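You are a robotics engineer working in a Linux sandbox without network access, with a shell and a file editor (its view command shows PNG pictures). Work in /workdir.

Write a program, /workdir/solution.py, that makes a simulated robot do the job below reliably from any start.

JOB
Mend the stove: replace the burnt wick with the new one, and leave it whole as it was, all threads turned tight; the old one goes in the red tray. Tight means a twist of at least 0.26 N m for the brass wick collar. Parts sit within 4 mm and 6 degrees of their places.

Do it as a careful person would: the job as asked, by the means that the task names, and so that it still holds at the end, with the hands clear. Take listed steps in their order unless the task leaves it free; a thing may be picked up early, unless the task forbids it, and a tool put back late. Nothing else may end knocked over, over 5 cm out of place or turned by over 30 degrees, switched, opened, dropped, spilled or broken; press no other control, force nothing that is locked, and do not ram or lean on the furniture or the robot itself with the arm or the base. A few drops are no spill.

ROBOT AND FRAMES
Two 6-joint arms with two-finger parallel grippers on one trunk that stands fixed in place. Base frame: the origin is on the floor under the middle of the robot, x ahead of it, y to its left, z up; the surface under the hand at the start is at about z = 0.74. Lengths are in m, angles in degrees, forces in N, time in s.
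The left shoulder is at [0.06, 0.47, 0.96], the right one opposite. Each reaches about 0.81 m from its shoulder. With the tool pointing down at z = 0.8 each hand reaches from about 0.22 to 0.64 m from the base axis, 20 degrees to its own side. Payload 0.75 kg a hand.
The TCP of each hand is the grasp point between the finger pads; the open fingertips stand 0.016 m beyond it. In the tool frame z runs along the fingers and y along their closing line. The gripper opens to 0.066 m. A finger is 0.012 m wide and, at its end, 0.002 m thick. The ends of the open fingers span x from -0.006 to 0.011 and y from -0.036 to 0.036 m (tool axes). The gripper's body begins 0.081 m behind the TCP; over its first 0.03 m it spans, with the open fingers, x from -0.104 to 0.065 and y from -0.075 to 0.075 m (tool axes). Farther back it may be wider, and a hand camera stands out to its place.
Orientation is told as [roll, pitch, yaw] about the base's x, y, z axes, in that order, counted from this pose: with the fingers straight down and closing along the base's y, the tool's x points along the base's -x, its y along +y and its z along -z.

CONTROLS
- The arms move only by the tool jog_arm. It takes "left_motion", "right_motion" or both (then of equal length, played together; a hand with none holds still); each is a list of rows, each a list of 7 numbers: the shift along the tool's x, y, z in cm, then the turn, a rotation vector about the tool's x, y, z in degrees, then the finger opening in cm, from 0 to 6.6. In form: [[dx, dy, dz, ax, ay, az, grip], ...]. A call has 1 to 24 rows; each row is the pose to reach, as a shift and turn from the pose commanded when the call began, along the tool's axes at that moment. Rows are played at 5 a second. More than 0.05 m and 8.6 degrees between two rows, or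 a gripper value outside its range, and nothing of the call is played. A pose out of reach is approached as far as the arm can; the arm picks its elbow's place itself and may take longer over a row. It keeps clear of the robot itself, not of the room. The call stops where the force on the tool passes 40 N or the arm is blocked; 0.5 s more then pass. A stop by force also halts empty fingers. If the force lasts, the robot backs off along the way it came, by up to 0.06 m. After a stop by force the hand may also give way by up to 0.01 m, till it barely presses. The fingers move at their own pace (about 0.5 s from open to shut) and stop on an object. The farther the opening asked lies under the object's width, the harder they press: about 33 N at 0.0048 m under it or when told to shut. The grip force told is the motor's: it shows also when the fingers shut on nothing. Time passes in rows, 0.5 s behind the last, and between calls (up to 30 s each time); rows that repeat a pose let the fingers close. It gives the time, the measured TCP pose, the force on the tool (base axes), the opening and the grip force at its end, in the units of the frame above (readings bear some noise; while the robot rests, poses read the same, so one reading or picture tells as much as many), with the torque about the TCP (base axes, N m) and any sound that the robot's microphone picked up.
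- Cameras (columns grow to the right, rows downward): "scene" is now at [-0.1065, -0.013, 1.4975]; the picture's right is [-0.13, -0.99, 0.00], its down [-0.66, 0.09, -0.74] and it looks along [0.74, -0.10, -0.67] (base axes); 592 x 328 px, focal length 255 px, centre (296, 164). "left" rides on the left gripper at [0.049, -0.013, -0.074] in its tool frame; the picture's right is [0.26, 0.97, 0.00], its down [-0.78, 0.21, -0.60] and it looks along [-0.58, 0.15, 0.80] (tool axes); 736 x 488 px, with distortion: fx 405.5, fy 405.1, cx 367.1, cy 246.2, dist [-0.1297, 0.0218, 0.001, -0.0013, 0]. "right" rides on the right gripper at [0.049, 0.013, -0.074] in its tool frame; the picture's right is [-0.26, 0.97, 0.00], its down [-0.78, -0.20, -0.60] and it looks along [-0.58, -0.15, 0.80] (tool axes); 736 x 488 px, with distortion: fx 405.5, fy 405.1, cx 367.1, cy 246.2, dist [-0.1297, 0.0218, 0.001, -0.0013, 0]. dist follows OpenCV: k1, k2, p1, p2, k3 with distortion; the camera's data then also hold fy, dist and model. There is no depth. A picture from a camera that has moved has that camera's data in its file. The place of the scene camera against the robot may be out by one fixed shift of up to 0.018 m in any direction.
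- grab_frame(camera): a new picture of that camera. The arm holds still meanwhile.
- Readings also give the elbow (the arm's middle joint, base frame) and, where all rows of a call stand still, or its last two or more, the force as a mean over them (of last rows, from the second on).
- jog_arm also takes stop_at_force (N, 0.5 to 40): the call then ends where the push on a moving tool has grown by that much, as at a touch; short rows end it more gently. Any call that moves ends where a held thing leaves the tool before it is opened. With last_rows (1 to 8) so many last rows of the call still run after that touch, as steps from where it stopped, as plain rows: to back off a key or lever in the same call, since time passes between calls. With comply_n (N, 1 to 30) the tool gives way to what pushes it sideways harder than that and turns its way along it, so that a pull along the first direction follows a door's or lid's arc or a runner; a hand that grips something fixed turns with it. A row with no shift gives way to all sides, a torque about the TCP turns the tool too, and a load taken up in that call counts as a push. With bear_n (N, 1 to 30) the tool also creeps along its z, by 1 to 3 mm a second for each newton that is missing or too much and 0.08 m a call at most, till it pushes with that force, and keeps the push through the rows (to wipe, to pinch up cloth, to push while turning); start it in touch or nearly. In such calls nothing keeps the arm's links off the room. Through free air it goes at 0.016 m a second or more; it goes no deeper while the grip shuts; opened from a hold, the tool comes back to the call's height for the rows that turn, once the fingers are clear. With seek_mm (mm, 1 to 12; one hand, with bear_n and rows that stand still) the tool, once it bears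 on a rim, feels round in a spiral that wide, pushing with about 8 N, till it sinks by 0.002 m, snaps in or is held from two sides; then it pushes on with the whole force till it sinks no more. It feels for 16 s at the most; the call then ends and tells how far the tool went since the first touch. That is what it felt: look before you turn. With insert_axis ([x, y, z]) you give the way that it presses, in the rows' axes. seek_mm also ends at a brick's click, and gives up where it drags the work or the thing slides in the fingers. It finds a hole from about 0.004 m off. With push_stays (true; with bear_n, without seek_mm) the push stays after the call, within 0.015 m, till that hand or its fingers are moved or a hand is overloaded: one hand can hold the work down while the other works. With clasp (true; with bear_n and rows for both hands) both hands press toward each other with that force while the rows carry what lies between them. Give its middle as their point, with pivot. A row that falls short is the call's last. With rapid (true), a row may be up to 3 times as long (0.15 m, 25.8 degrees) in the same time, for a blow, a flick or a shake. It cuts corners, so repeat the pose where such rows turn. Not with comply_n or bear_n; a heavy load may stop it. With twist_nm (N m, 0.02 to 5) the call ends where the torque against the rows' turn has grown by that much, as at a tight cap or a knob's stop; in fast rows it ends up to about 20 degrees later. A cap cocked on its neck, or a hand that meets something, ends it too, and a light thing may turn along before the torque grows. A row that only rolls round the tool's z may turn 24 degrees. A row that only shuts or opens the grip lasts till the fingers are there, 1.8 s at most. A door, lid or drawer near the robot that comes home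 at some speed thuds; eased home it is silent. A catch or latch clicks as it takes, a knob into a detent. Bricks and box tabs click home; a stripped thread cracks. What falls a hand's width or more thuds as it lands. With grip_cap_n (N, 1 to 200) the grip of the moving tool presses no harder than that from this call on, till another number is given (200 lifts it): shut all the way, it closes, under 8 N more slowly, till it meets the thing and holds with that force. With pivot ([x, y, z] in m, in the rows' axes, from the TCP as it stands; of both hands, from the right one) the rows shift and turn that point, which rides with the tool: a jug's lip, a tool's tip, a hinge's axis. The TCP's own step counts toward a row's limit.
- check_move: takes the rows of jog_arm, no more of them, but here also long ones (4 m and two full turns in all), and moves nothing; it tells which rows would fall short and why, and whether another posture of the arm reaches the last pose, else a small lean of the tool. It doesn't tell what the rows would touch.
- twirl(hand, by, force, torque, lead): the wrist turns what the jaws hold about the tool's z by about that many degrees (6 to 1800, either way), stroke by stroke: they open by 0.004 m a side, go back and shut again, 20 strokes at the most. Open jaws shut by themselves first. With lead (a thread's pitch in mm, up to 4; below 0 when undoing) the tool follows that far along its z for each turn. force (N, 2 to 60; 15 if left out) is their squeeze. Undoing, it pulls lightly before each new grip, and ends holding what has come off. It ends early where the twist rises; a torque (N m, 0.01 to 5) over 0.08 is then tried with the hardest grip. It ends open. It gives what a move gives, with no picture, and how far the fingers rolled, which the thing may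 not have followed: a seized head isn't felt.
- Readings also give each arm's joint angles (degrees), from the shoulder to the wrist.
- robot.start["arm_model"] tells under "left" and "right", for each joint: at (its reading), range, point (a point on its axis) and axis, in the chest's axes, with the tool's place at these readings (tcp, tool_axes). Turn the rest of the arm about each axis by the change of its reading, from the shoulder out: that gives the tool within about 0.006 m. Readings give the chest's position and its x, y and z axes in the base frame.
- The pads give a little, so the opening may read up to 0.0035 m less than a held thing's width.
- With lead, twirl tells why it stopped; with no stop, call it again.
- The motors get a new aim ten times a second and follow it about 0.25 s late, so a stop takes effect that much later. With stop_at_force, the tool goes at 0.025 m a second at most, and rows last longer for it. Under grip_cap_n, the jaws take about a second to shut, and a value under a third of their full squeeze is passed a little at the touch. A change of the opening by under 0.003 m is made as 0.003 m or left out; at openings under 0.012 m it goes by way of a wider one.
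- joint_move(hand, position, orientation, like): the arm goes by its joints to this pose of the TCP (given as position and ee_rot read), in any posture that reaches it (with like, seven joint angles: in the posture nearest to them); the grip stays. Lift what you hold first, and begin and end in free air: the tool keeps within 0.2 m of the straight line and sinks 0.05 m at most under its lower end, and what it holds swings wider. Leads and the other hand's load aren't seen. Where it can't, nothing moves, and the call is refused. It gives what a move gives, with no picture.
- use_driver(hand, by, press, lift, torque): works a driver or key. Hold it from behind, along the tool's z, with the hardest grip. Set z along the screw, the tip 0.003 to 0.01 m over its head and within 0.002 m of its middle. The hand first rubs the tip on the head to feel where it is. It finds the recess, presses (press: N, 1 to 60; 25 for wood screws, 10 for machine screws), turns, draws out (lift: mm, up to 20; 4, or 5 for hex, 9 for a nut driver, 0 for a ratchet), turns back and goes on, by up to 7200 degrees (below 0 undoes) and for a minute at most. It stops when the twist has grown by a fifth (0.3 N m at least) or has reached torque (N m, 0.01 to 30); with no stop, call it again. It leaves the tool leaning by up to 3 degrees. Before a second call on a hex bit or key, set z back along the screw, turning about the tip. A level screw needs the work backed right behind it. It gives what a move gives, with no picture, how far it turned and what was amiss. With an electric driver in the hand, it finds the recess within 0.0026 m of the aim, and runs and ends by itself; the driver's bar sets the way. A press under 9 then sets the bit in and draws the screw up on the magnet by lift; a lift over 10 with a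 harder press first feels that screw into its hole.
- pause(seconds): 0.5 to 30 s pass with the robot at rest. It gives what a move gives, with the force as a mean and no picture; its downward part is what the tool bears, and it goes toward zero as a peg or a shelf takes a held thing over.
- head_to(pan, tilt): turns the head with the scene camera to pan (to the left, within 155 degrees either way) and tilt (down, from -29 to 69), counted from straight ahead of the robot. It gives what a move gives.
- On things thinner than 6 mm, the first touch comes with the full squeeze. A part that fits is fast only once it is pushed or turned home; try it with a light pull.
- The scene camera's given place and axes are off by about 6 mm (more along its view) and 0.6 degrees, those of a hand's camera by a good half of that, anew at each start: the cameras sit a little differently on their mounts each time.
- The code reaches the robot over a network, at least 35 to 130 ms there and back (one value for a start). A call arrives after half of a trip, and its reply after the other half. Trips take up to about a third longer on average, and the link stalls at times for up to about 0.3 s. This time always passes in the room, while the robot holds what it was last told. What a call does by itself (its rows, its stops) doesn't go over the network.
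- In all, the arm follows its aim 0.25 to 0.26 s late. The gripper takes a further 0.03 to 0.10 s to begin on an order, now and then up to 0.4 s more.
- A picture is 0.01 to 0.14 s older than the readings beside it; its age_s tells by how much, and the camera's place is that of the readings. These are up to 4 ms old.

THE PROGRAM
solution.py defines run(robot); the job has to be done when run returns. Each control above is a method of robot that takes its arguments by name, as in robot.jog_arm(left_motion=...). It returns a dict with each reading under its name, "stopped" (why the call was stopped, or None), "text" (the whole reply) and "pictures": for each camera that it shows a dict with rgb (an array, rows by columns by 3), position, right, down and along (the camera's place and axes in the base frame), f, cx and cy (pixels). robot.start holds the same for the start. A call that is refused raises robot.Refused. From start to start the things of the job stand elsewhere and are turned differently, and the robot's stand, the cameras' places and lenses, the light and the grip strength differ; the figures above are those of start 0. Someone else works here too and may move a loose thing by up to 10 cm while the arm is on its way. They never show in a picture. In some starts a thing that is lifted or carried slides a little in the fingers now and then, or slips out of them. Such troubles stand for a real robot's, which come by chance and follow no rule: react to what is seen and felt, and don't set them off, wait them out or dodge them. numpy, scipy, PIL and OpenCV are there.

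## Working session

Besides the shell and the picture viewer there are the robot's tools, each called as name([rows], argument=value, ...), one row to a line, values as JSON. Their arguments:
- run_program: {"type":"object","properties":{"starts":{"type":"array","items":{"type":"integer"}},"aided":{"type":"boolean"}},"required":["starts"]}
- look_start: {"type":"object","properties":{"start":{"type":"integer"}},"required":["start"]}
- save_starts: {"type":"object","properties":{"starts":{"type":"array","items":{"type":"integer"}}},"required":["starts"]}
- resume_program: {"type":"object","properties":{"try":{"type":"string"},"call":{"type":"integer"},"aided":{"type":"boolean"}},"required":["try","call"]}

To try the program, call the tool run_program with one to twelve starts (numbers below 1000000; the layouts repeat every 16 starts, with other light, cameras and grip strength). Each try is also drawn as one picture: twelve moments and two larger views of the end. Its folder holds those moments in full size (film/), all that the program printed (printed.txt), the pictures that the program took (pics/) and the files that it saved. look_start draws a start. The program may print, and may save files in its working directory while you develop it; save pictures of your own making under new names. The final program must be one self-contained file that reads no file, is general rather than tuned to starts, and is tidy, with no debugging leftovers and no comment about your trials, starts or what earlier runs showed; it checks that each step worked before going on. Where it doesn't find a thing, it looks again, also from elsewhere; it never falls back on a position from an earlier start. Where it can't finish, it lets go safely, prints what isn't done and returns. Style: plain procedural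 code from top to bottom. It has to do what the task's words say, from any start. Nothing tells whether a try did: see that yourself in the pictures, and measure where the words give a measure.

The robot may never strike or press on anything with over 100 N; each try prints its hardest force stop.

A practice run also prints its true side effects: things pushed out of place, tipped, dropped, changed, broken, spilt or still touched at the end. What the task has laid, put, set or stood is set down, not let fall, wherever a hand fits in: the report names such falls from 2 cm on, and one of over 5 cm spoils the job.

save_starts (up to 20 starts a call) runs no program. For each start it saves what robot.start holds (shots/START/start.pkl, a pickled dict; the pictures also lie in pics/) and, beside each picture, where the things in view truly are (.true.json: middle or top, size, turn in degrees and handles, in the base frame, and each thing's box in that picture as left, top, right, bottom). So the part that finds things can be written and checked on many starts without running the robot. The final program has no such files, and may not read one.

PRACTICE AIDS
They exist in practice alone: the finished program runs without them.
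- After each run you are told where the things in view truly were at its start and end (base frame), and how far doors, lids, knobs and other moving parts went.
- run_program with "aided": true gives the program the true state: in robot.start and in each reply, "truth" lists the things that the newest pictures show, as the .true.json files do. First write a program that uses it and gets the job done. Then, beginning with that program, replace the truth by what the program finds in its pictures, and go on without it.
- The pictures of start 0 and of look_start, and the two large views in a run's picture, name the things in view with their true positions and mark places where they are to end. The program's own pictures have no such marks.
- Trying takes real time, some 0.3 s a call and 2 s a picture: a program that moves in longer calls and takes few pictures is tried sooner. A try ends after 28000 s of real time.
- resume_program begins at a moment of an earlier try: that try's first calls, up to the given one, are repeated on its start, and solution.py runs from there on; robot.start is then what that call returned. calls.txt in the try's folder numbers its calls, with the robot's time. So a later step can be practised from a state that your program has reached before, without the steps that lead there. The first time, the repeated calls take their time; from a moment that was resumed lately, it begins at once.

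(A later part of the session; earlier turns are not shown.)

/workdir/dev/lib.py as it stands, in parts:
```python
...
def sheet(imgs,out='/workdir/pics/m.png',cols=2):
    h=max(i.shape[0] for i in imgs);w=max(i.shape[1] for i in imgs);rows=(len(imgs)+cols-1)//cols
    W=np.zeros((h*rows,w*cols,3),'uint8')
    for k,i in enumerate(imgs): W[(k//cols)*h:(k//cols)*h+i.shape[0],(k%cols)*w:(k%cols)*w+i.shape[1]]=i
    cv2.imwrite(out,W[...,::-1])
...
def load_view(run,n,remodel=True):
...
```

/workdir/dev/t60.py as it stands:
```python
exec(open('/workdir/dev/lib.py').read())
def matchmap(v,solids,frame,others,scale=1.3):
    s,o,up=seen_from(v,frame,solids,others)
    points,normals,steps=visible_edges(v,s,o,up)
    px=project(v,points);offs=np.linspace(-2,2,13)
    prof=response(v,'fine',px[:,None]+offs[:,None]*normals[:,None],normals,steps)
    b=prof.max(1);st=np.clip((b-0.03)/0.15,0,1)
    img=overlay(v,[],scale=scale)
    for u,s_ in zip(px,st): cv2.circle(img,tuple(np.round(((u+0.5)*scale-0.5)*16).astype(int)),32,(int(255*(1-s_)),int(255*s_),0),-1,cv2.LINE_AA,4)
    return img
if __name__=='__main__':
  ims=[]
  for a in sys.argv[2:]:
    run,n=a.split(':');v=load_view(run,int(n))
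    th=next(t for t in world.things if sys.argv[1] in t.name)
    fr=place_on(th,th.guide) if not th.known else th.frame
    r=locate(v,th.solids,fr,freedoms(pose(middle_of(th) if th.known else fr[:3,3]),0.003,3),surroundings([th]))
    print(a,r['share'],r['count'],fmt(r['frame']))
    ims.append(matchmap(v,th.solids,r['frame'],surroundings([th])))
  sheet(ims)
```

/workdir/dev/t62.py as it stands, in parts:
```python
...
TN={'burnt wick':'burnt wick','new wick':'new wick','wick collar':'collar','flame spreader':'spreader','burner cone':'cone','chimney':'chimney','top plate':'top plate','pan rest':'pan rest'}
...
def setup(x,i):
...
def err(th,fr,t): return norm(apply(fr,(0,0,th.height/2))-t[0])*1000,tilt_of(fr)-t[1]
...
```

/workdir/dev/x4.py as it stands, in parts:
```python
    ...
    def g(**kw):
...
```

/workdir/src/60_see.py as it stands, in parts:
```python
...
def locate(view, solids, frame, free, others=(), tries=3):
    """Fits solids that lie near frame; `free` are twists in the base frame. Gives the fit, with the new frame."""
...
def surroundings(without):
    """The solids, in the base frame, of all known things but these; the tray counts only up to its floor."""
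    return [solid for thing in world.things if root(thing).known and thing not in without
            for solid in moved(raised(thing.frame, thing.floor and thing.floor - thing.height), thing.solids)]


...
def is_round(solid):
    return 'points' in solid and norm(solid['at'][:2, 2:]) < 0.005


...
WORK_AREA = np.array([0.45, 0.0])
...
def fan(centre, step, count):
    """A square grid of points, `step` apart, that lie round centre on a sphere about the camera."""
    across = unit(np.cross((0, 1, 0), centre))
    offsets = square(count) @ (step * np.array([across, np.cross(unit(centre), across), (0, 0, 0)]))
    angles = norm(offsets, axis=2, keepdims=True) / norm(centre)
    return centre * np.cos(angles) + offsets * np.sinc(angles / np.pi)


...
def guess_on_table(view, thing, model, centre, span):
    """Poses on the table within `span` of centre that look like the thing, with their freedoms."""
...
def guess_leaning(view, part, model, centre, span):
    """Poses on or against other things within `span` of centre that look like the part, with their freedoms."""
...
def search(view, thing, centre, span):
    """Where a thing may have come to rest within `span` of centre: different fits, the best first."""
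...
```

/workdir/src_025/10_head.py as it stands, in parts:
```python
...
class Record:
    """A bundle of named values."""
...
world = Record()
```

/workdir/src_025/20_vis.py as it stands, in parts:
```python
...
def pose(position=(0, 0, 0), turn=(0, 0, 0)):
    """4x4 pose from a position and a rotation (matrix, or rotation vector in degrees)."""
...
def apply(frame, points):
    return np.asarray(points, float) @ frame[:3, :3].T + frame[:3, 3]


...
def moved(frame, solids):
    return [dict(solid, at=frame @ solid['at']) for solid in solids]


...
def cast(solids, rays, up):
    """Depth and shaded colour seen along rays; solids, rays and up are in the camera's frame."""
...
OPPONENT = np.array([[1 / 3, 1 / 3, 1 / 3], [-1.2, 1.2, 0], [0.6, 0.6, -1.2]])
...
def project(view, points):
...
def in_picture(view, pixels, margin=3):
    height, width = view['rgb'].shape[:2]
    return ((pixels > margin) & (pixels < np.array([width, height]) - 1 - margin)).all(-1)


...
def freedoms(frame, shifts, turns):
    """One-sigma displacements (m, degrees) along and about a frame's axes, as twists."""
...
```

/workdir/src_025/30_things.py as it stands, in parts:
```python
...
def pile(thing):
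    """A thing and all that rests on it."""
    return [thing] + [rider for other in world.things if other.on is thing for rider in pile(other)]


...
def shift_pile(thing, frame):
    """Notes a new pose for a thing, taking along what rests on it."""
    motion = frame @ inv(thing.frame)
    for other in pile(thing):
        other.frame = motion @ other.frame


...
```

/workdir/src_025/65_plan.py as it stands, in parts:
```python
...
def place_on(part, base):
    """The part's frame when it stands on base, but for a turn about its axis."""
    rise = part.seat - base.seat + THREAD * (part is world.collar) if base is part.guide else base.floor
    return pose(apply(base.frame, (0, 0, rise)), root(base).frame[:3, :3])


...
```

View /workdir/pics/m.png

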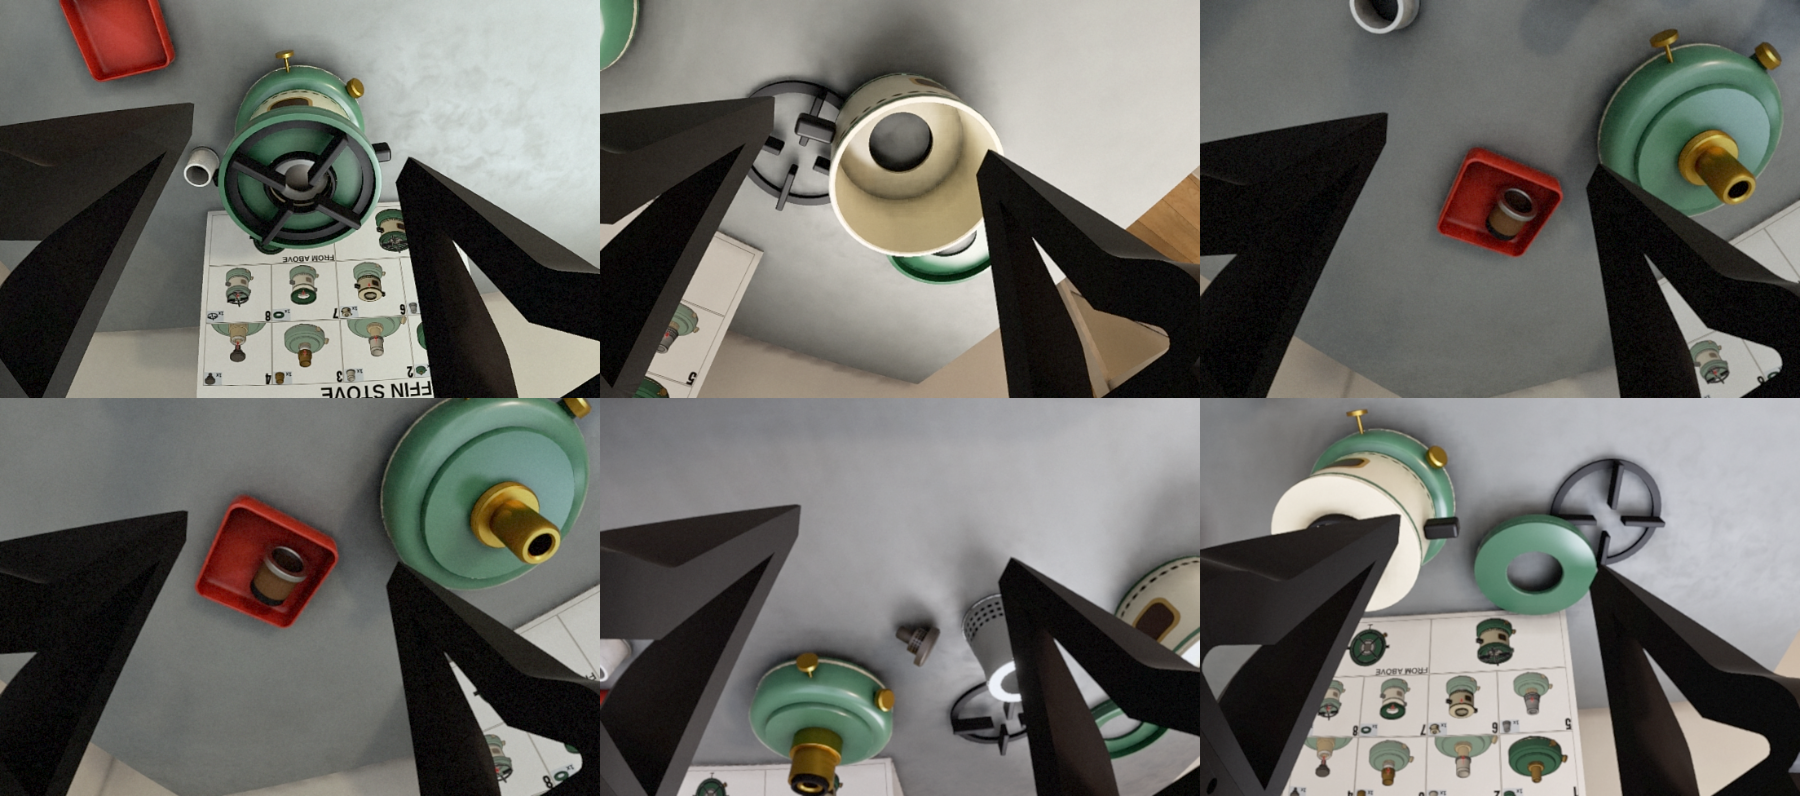

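```bash
cd /workdir; export OMP_NUM_THREADS=1 OPENBLAS_NUM_THREADS=1; cat > dev/t63.py <<'E'
import sys
args=sys.argv[1:];sys.argv=['x']
src=open('/workdir/dev/t62.py').read().split("if __name__")[0];exec(src)
exec(open('/workdir/dev/t60.py').read().split("if __name__")[0].split('\n',1)[1])
ims=[]
for a in args:
    x,i=next((x,i) for x,i in cases if f'{x[0]}:{x[3]}'==a)
    v,th,place,span,t=setup(x,i)
    solids=th.solids
    model = Record(solids=[s for s in solids if is_round(s)], others=surroundings(pile(th)),middle=np.array([0, 0, th.height / 2]), size=np.hypot(th.radius, th.height / 2))
    seat=place_on(th,th.guide)
    G=[('T',)+g for g in guess_on_table(v,th,model,place,span)]+[('L',)+g for g in guess_leaning(v,th,model,place,span)]+[('S',0.7,seat,freedoms(seat,0.004,3))]
    print(a,th.name,t,'n',len(G),'L likeness range',[round(float(g[1]),2) for g in G if g[0]=='L'][::7])
    best=None
    for k,li,fr,free in G:
        e=err(th,fr,t)
        if e[0]<45:
            r=locate(v,model.solids,fr,free,model.others,tries=1);e2=err(th,r['frame'],t)
            r2=locate(v,model.solids,r['frame'],freedoms(pose(apply(r['frame'],model.middle)),0.004,5),model.others,tries=1);e3=err(th,r2['frame'],t)
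            if abs(e[1])<45:
              print(f"  {k} li {li:.2f} e {e[0]:.0f},{e[1]:.0f} -> sh {r['share']:.2f} n {r['count']:.0f} e {e2[0]:.0f},{e2[1]:.0f} -> sh {r2['share']:.2f} e {e3[0]:.0f},{e3[1]:.0f}")
              if best is None or r2['share']>best['share']: best=r2
    if best:
        im=matchmap(v,model.solids,best['frame'],model.others,2);u=(project(v,apply(inv(v['pose']),t[0]))*2).astype(int).clip(300,(1172,676))
        ims.append(im[u[1]-300:u[1]+300,u[0]-300:u[0]+300])
if ims: sheet(ims,cols=3)
E
python dev/t63.py 025_start29:18 025_start34:77 025_start35:36 025_start35:44 025_start36:25 025_start32:12
```

```text
025_start29:18 pan rest (array([0.546, 0.25 , 0.913]), 0) n 33 L likeness range [0.6, 0.52, 0.49, 0.48, 0.47]
  L li 0.53 e 11,1 -> sh 0.30 n 28 e 7,2 -> sh 0.31 e 4,2
  S li 0.70 e 3,0 -> sh 0.27 n 19 e 4,1 -> sh 0.49 e 4,1
025_start34:77 chimney (array([0.526, 0.606, 0.799]), 170) n 48 L likeness range [0.55, 0.51, 0.51, 0.5, 0.49]
  L li 0.49 e 44,-25 -> sh 0.30 n 42 e 46,-22 -> sh 0.30 e 46,-23
025_start35:36 burnt wick (array([0.546, 0.002, 0.766]), 95) n 48 L likeness range [0.45, 0.4, 0.38, 0.37, 0.36]
  L li 0.38 e 23,-11 -> sh 0.24 n 14 e 23,-14 -> sh 0.24 e 23,-14
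025_start35:44 burnt wick (array([0.546, 0.002, 0.766]), 95) n 48 L likeness range [0.48, 0.41, 0.38, 0.37, 0.36]
  L li 0.38 e 29,-16 -> sh 0.20 n 12 e 31,-20 -> sh 0.21 e 31,-21
025_start36:25 flame spreader (array([0.435, 0.409, 0.755]), 63) n 48 L likeness range [0.68, 0.56, 0.53, 0.51, 0.5]
  T li 0.71 e 28,1 -> sh 0.24 n 20 e 28,0 -> sh 0.25 e 27,1
  T li 0.70 e 22,1 -> sh 0.19 n 15 e 22,0 -> sh 0.21 e 22,-1
  T li 0.67 e 24,1 -> sh 0.12 n 10 e 23,2 -> sh 0.16 e 22,0
  T li 0.67 e 26,1 -> sh 0.13 n 11 e 25,1 -> sh 0.17 e 24,1
  T li 0.66 e 24,1 -> sh 0.20 n 17 e 24,1 -> sh 0.23 e 23,-1
  T li 0.66 e 22,1 -> sh 0.21 n 17 e 23,0 -> sh 0.23 e 23,-1
  T li 0.66 e 25,1 -> sh 0.21 n 18 e 24,0 -> sh 0.23 e 24,-1
  T li 0.66 e 23,1 -> sh 0.10 n 6 e 23,1 -> sh 0.11 e 20,0
  T li 0.63 e 20,1 -> sh 0.10 n 6 e 20,0 -> sh 0.04 e 15,3
025_start32:12 top plate (array([0.657, 0.333, 0.764]), 170) n 39 L likeness range [0.52, 0.46, 0.44, 0.42, 0.41]
  T li 0.46 e 17,10 -> sh 0.33 n 40 e 15,7 -> sh 0.51 e 13,2
  T li 0.45 e 15,10 -> sh 0.31 n 37 e 14,9 -> sh 0.34 e 13,7
  T li 0.41 e 14,10 -> sh 0.30 n 36 e 14,9 -> sh 0.30 e 13,8
  T li 0.36 e 14,10 -> sh 0.31 n 38 e 14,7 -> sh 0.53 e 12,2
  L li 0.44 e 28,2 -> sh 0.39 n 53 e 19,1 -> sh 0.42 e 17,-1
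  L li 0.42 e 28,-7 -> sh 0.36 n 50 e 26,-0 -> sh 0.36 e 26,0
```

View /workdir/pics/m.png

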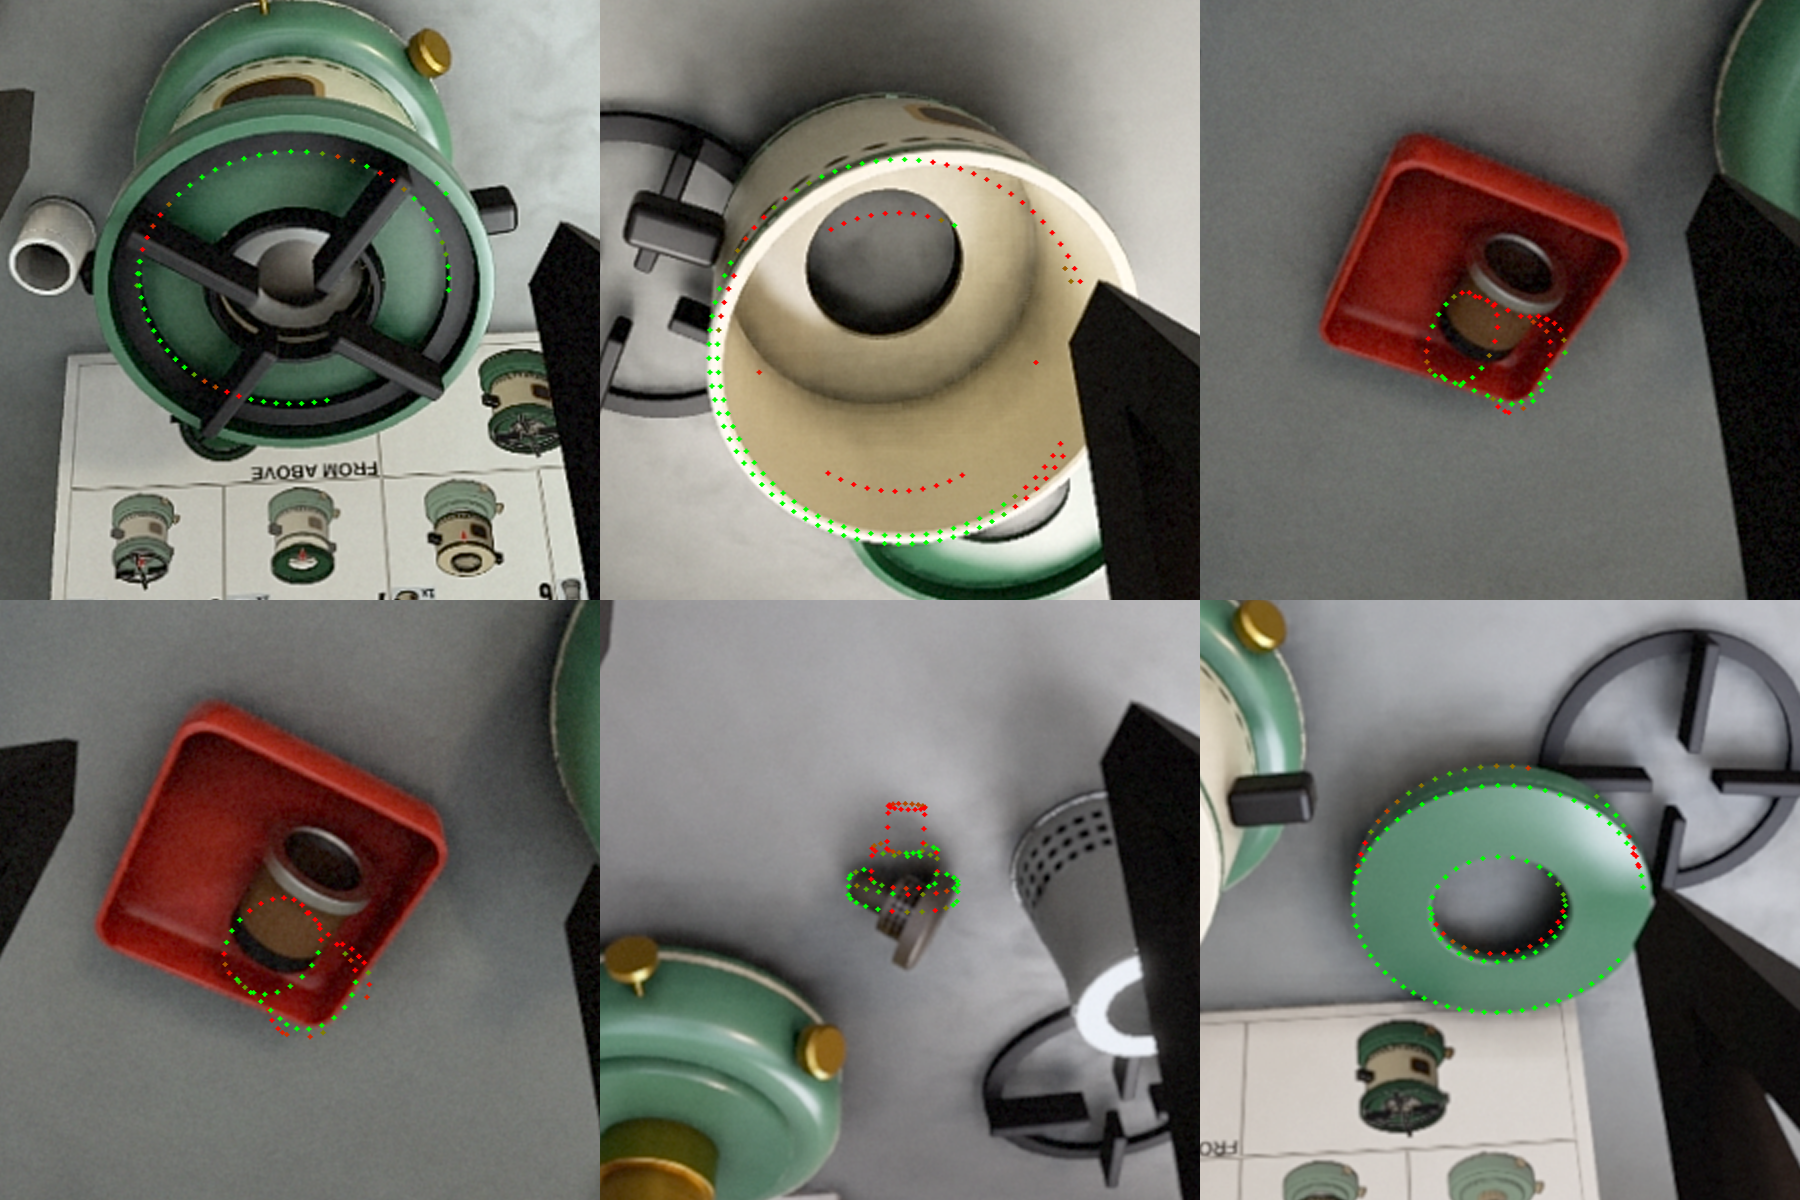

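```bash
cd /workdir; export OMP_NUM_THREADS=1 OPENBLAS_NUM_THREADS=1; cat > dev/t64.py <<'E'
import sys
args=sys.argv[1:];sys.argv=['x']
src=open('/workdir/dev/t62.py').read().split("if __name__")[0];exec(src)
K=0.002;MODE=0
def slants(patch, blur):
    patch = np.asarray(patch, np.float32)
    sharp, smooth = (cv2.GaussianBlur(patch, (0, 0), sigma) for sigma in (blur, 4))
    gy, gx = np.gradient(sharp @ OPPONENT.T, axis=(0, 1))
    double = ((gx + 1j * gy) ** 2).sum(2) / (smooth.mean(2) + 0.3 * patch.mean() + 1) ** 2
    double /= np.abs(double) + K
    return np.dstack([double.real, double.imag]).astype(np.float32)
def scan(view, model, frames, side, nearer=np.inf):
    camera = inv(view['pose'])
    step, half = model.size / 14, 18
    centre = apply(camera @ frames[0], model.middle)
    grid = fan(centre, step, half + int(0.7 * side / step))
    pixels = project(view, grid).astype(np.float32)
    zoom = step * view['focal'][0] / centre[2]
    patch = cv2.remap(cv2.GaussianBlur(view['rgb'], (0, 0), 0.4 * zoom), pixels, None, cv2.INTER_LINEAR, borderMode=cv2.BORDER_REPLICATE)
    rays = (grid / np.maximum(grid[..., 2:], 1e-3))[::2, ::2]
    depths = cast(view['cover'] + moved(camera, model.others), rays.reshape(-1, 3), camera[:3, 2])[0]
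    hidden = maximum_filter(depths.reshape(rays.shape[:2]) * norm(rays, axis=2) < nearer, 2)
    hidden = hidden.repeat(2, 0).repeat(2, 1)[:len(grid), :len(grid)]
    feats=[[detail],[slants],[detail,slants]][MODE]
    seens = [f(patch, 0.8) * (in_picture(view, pixels) & ~hidden)[..., None] for f in feats]
    for frame in frames:
        rays = fan(apply(camera @ frame, model.middle), step, half).reshape(-1, 3)
        depths, colours = cast(moved(camera @ frame, model.solids), rays / rays[:, 2:], camera[:3, 2])
        outline = maximum_filter(np.isfinite(depths).reshape(2 * half + 1, -1), 5).astype(np.float32)
        scores=0
        for f,seen in zip(feats,seens):
            expected = f(np.nan_to_num(colours, nan=40).reshape(*outline.shape, 3), np.hypot(0.9, 0.7 / zoom))
            expected *= outline[..., None]
            energy = cv2.matchTemplate((seen ** 2).sum(2), outline, cv2.TM_CCORR) + (0.002 if f is detail else 0.1) * outline.sum()
            scores = scores+cv2.matchTemplate(seen, expected, cv2.TM_CCORR) / (norm(expected) + 1e-6) / np.sqrt(energy)/len(feats)
        for row, column in np.argwhere((scores == maximum_filter(scores, 9)) & (scores > 0.15)):
            yield scores[row, column], frame, view['pose'][:3, :3] @ grid[row + half, column + half]
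_lk=likeliest
def likeliest(g,c): return _lk(g,1000)
for a in args[1:]:
    x,i=next((x,i) for x,i in cases if f'{x[0]}:{x[3]}'==a)
    v,th,place,span,t=setup(x,i)
    model = Record(solids=[s for s in th.solids if is_round(s)], others=surroundings(pile(th)),middle=np.array([0, 0, th.height / 2]), size=np.hypot(th.radius, th.height / 2))
    line=f'{a[4:]} {th.name[-8:]} {t[1]}: '
    for MODE,K in eval(args[0]):
        t0=time.time()
        for tag,G in (('T',guess_on_table(v,th,model,place,span)),('L',guess_leaning(v,th,model,place,span))):
            G=_lk(G,1000);found='-'
            for k,(li,fr,free) in enumerate(G):
                e=err(th,fr,t)
                if e[0]<40 and abs(e[1])<30:
                    r=locate(v,model.solids,fr,free,model.others,tries=1)
                    r=locate(v,model.solids,r['frame'],freedoms(pose(apply(r['frame'],model.middle)),0.004,5),model.others,tries=1);e=err(th,r['frame'],t)
                    if e[0]<16 and abs(e[1])<8 and r['share']>0.38: found=f'{k}({li:.2f}/{G[0][0]:.2f})';break
                if k>400: break
            line+=f' {tag}{found}'
        line+=f' {time.time()-t0:.0f}s |'
    print(line,flush=True)
E
M="[(0,0),(1,0.002),(1,0.0005),(2,0.002)]"; (timeout 570 python dev/t64.py "$M" 025_start29:18 025_start34:77 025_start35:36 025_start35:44 025_start30:15 025_start33:30 025_start31:36 > /tmp/a0.txt 2>&1 & timeout 570 python dev/t64.py "$M" 025_start36:25 025_start32:12 025_start36:32 025_start33:40 025_start33:43 025_start28:80 025_start37:52 > /tmp/a1.txt 2>&1; wait); cat /tmp/a0.txt /tmp/a1.txt
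```

```text
start29:18 pan rest 0:  T- L- 5s | T- L- 4s | T- L- 4s | T- L- 6s |
start34:77 chimney 170:  T- L123(0.42/0.55) 5s | T- L3(0.48/0.49) 4s | T- L9(0.46/0.51) 4s | T- L15(0.45/0.49) 6s |
start35:36 rnt wick 95:  T- L133(0.32/0.45) 8s | T- L0(0.69/0.69) 9s | T- L0(0.69/0.69) 8s | T- L0(0.50/0.50) 12s |
start35:44 rnt wick 95:  T- L151(0.31/0.48) 7s | T- L0(0.65/0.65) 9s | T- L0(0.66/0.66) 8s | T- L0(0.48/0.48) 11s |
start30:15 chimney 8:  T- L0(0.82/0.82) 4s | T- L0(0.72/0.72) 4s | T- L0(0.71/0.71) 4s | T- L0(0.76/0.76) 6s |
start33:30 k collar 36:  T- L0(0.55/0.55) 6s | T- L0(0.77/0.77) 5s | T- L0(0.76/0.76) 6s | T- L0(0.66/0.66) 10s |
start31:36 rnt wick 95:  T0(0.67/0.67) L- 7s | T0(0.67/0.67) L- 6s | T0(0.68/0.68) L- 6s | T0(0.66/0.66) L- 10s |
start36:25 spreader 63:  T16(0.59/0.71) L- 8s | T1(0.48/0.49) L- 6s | T7(0.49/0.54) L- 6s | T2(0.52/0.53) L- 11s |
start32:12 op plate 170:  T0(0.46/0.46) L316(0.30/0.52) 4s | T1(0.66/0.69) L0(0.63/0.63) 3s | T1(0.68/0.69) L- 4s | T- L- 6s |
start36:32 spreader 63:  T5(0.60/0.64) L- 4s | T0(0.51/0.51) L- 3s | T0(0.52/0.52) L- 4s | T0(0.53/0.53) L- 6s |
start33:40 new wick 95:  T0(0.76/0.76) L0(0.77/0.77) 7s | T0(0.63/0.63) L0(0.56/0.56) 6s | T0(0.63/0.63) L0(0.55/0.55) 6s | T0(0.69/0.69) L0(0.67/0.67) 11s |
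start33:43 new wick 95:  T0(0.75/0.75) L0(0.75/0.75) 4s | T0(0.62/0.62) L2(0.55/0.60) 3s | T0(0.63/0.63) L4(0.54/0.57) 4s | T1(0.67/0.67) L2(0.65/0.67) 6s |
start28:80 op plate 7:  T- L3(0.55/0.58) 4s | T- L2(0.63/0.66) 4s | T- L2(0.64/0.67) 4s | T- L2(0.59/0.62) 6s |
start37:52 spreader 63:  T1(0.60/0.61) L- 10s | T0(0.57/0.57) L- 7s | T0(0.57/0.57) L- 8s | T0(0.58/0.58) L- 13s |
```

```bash
cd /workdir; export OMP_NUM_THREADS=1 OPENBLAS_NUM_THREADS=1; ls shots | wc -l; cat > dev/t65.py <<'E'
# head camera searches (survey + lost parts) with both scores
import sys
args=sys.argv[1:]
src=open('/workdir/dev/t64.py').read().split("_lk=likeliest")[0].replace("args=sys.argv[1:];","");exec(src)
TN.update({'tank':'tank','red tray':'tray'})
runs=sorted(glob.glob('/workdir/runs/02[45]_*'))[int(args[0])::2]
for run in runs:
    run=run.split('/')[-1];line=run[4:]
    for MODE in (0,1,2):
        v=load_view(run,1);line+=' |'
        for th in (world.tank,world.tray,world.new_wick):
            t=[np.array(y['centre']) for m,y in v['truth'].items() if TN[th.name] in m and 'centre' in y and 'goal' not in m]
            R=search(v,th,WORK_AREA,0.75)
            if R:
                e=norm((R[0]['frame'][:3,3]-t[0])[:2])*1000 if t else -1
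                line+=f" {e:3.0f}({R[0]['share']:.2f},{R[0]['likeness']:.2f})"
                shift_pile(th,R[0]['frame']);th.known=True
            else: line+=' none'+('' if t else '(not in view)')
    print(line,flush=True)
E
(timeout 570 python dev/t65.py 0 > /tmp/a0.txt 2>&1 & timeout 570 python dev/t65.py 1 > /tmp/a1.txt 2>&1; wait); sort /tmp/a0.txt /tmp/a1.txt
```

```text
16
start16 |  -1(0.63,0.55)   6(0.70,0.82)   5(0.62,0.78) |  -1(0.63,0.46)   6(0.70,0.74)   4(0.62,0.58) |  -1(0.63,0.50)   6(0.70,0.78)   5(0.62,0.67)
start17 |  31(0.60,0.61)  -1(0.77,0.76)  20(0.59,0.82) |  31(0.61,0.50)  -1(0.77,0.68)  20(0.59,0.65) |  31(0.60,0.54)  -1(0.77,0.72)  20(0.59,0.74)
start18 |  29(0.56,0.56)  -1(0.84,0.72)  14(0.56,0.87) |  28(0.56,0.43)  -1(0.70,0.73)  14(0.56,0.61) |  29(0.56,0.49)  -1(0.84,0.72)  14(0.56,0.74)
start19 |  24(0.59,0.58)  -1(0.84,0.81)  10(0.54,0.75) |  24(0.59,0.46)  -1(0.77,0.73)  12(0.60,0.59) |  24(0.59,0.52)  -1(0.84,0.76)  12(0.60,0.67)
start20 |  26(0.55,0.60)  -1(0.78,0.85)  10(0.48,0.83) |  26(0.55,0.53)  -1(0.62,0.78)  10(0.48,0.68) |  26(0.55,0.56)  -1(0.78,0.81)  10(0.48,0.75)
start21 |  20(0.58,0.45)  -1(0.80,0.59)   3(0.60,0.76) |  19(0.57,0.38)  -1(0.75,0.68)   3(0.60,0.60) |  20(0.58,0.40)  -1(0.80,0.61)   3(0.60,0.68)
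start22 |  -1(0.57,0.60)  -1(0.77,0.85)   6(0.54,0.77) |  -1(0.57,0.56)  -1(0.77,0.75)   6(0.54,0.61) |  -1(0.57,0.58)  -1(0.77,0.79)   6(0.54,0.69)
start23 |  32(0.57,0.65)  -1(0.74,0.78)  10(0.55,0.85) |  32(0.57,0.57)  -1(0.74,0.71)  10(0.55,0.68) |  32(0.57,0.60)  -1(0.74,0.75)  10(0.55,0.77)
start24 |  23(0.61,0.60)  -1(0.78,0.78)   9(0.58,0.76) |  25(0.61,0.53)  -1(0.78,0.69)   7(0.62,0.53) |  25(0.62,0.54)  -1(0.78,0.74)  10(0.60,0.64)
start25 |  26(0.60,0.61)  -1(0.71,0.76)  13(0.58,0.87) |  27(0.60,0.54)  -1(0.71,0.69)  13(0.58,0.71) |  26(0.60,0.57)  -1(0.71,0.73)  13(0.58,0.79)
start26 |  15(0.52,0.57)  -1(0.81,0.80)   6(0.61,0.82) |  15(0.52,0.47)  -1(0.81,0.74)   6(0.61,0.68) |  15(0.52,0.51)  -1(0.81,0.77)   6(0.61,0.75)
start27 |  -1(0.61,0.59)  -1(0.70,0.84)  28(0.58,0.84) |  -1(0.60,0.50)  -1(0.59,0.74)  28(0.58,0.69) |  -1(0.60,0.54)  -1(0.70,0.78)  28(0.58,0.77)
start28 |  -1(0.54,0.59)  -1(0.78,0.80)  14(0.63,0.76) |  -1(0.55,0.54)  -1(0.77,0.69)  10(0.60,0.58) |  -1(0.54,0.55)  -1(0.78,0.74)  14(0.63,0.64)
start29 |  27(0.56,0.58)  -1(0.84,0.72)  20(0.58,0.78) |  27(0.56,0.40)  -1(0.85,0.69)  22(0.57,0.59) |  27(0.56,0.48)  -1(0.87,0.67)  20(0.58,0.69)
start30 |  35(0.52,0.55)  -1(0.91,0.75)  23(0.50,0.82) |  34(0.52,0.40)  -1(0.91,0.70)  24(0.52,0.58) |  35(0.52,0.47)  -1(0.91,0.72)  23(0.50,0.70)
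start31 |  26(0.62,0.63)  -1(0.76,0.72)  16(0.59,0.79) |  26(0.62,0.51)  -1(0.77,0.67)  11(0.60,0.62) |  26(0.62,0.56)  -1(0.76,0.69)  16(0.59,0.70)
start32 |  -1(0.66,0.54)  10(0.76,0.78)  12(0.68,0.85) |  -1(0.66,0.42)  10(0.76,0.71)  12(0.68,0.67) |  -1(0.66,0.47)  10(0.76,0.75)  12(0.68,0.76)
start33 |  10(0.57,0.57)  -1(0.84,0.79)   5(0.60,0.80) |  12(0.57,0.45)  -1(0.84,0.69)   6(0.61,0.63) |  10(0.57,0.51)  -1(0.84,0.74)   9(0.59,0.72)
start34 |  12(0.58,0.49)  -1(0.86,0.68)  15(0.68,0.79) |  12(0.58,0.35)  -1(0.86,0.69)  15(0.68,0.57) |  12(0.58,0.42)  -1(0.86,0.68)  15(0.68,0.68)
start35 |  33(0.59,0.59)  -1(0.77,0.82)  14(0.62,0.77) |  35(0.59,0.53)  -1(0.77,0.73)  17(0.65,0.57) |  33(0.59,0.55)  -1(0.77,0.77)  14(0.62,0.67)
start36 |  15(0.52,0.58)  -1(0.85,0.86)  10(0.58,0.78) |  14(0.52,0.46)  -1(0.85,0.77)  10(0.58,0.62) |  15(0.52,0.51)  -1(0.85,0.81)  10(0.58,0.70)
start37 |  16(0.50,0.64)  -1(0.77,0.80)   4(0.49,0.82) |  16(0.50,0.54)  -1(0.80,0.72)   4(0.49,0.64) |  16(0.50,0.59)  -1(0.77,0.76)   4(0.49,0.73)
start38 |  -1(0.60,0.59)  -1(0.75,0.79)  13(0.58,0.76) |  -1(0.60,0.53)  -1(0.78,0.72)  13(0.58,0.55) |  -1(0.60,0.56)  -1(0.78,0.75)  13(0.58,0.66)
start39 |  14(0.58,0.63)  -1(0.80,0.76)   4(0.49,0.84) |  14(0.58,0.52)  -1(0.77,0.71)   4(0.49,0.68) |  14(0.58,0.57)  -1(0.80,0.72)   4(0.49,0.76)
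```

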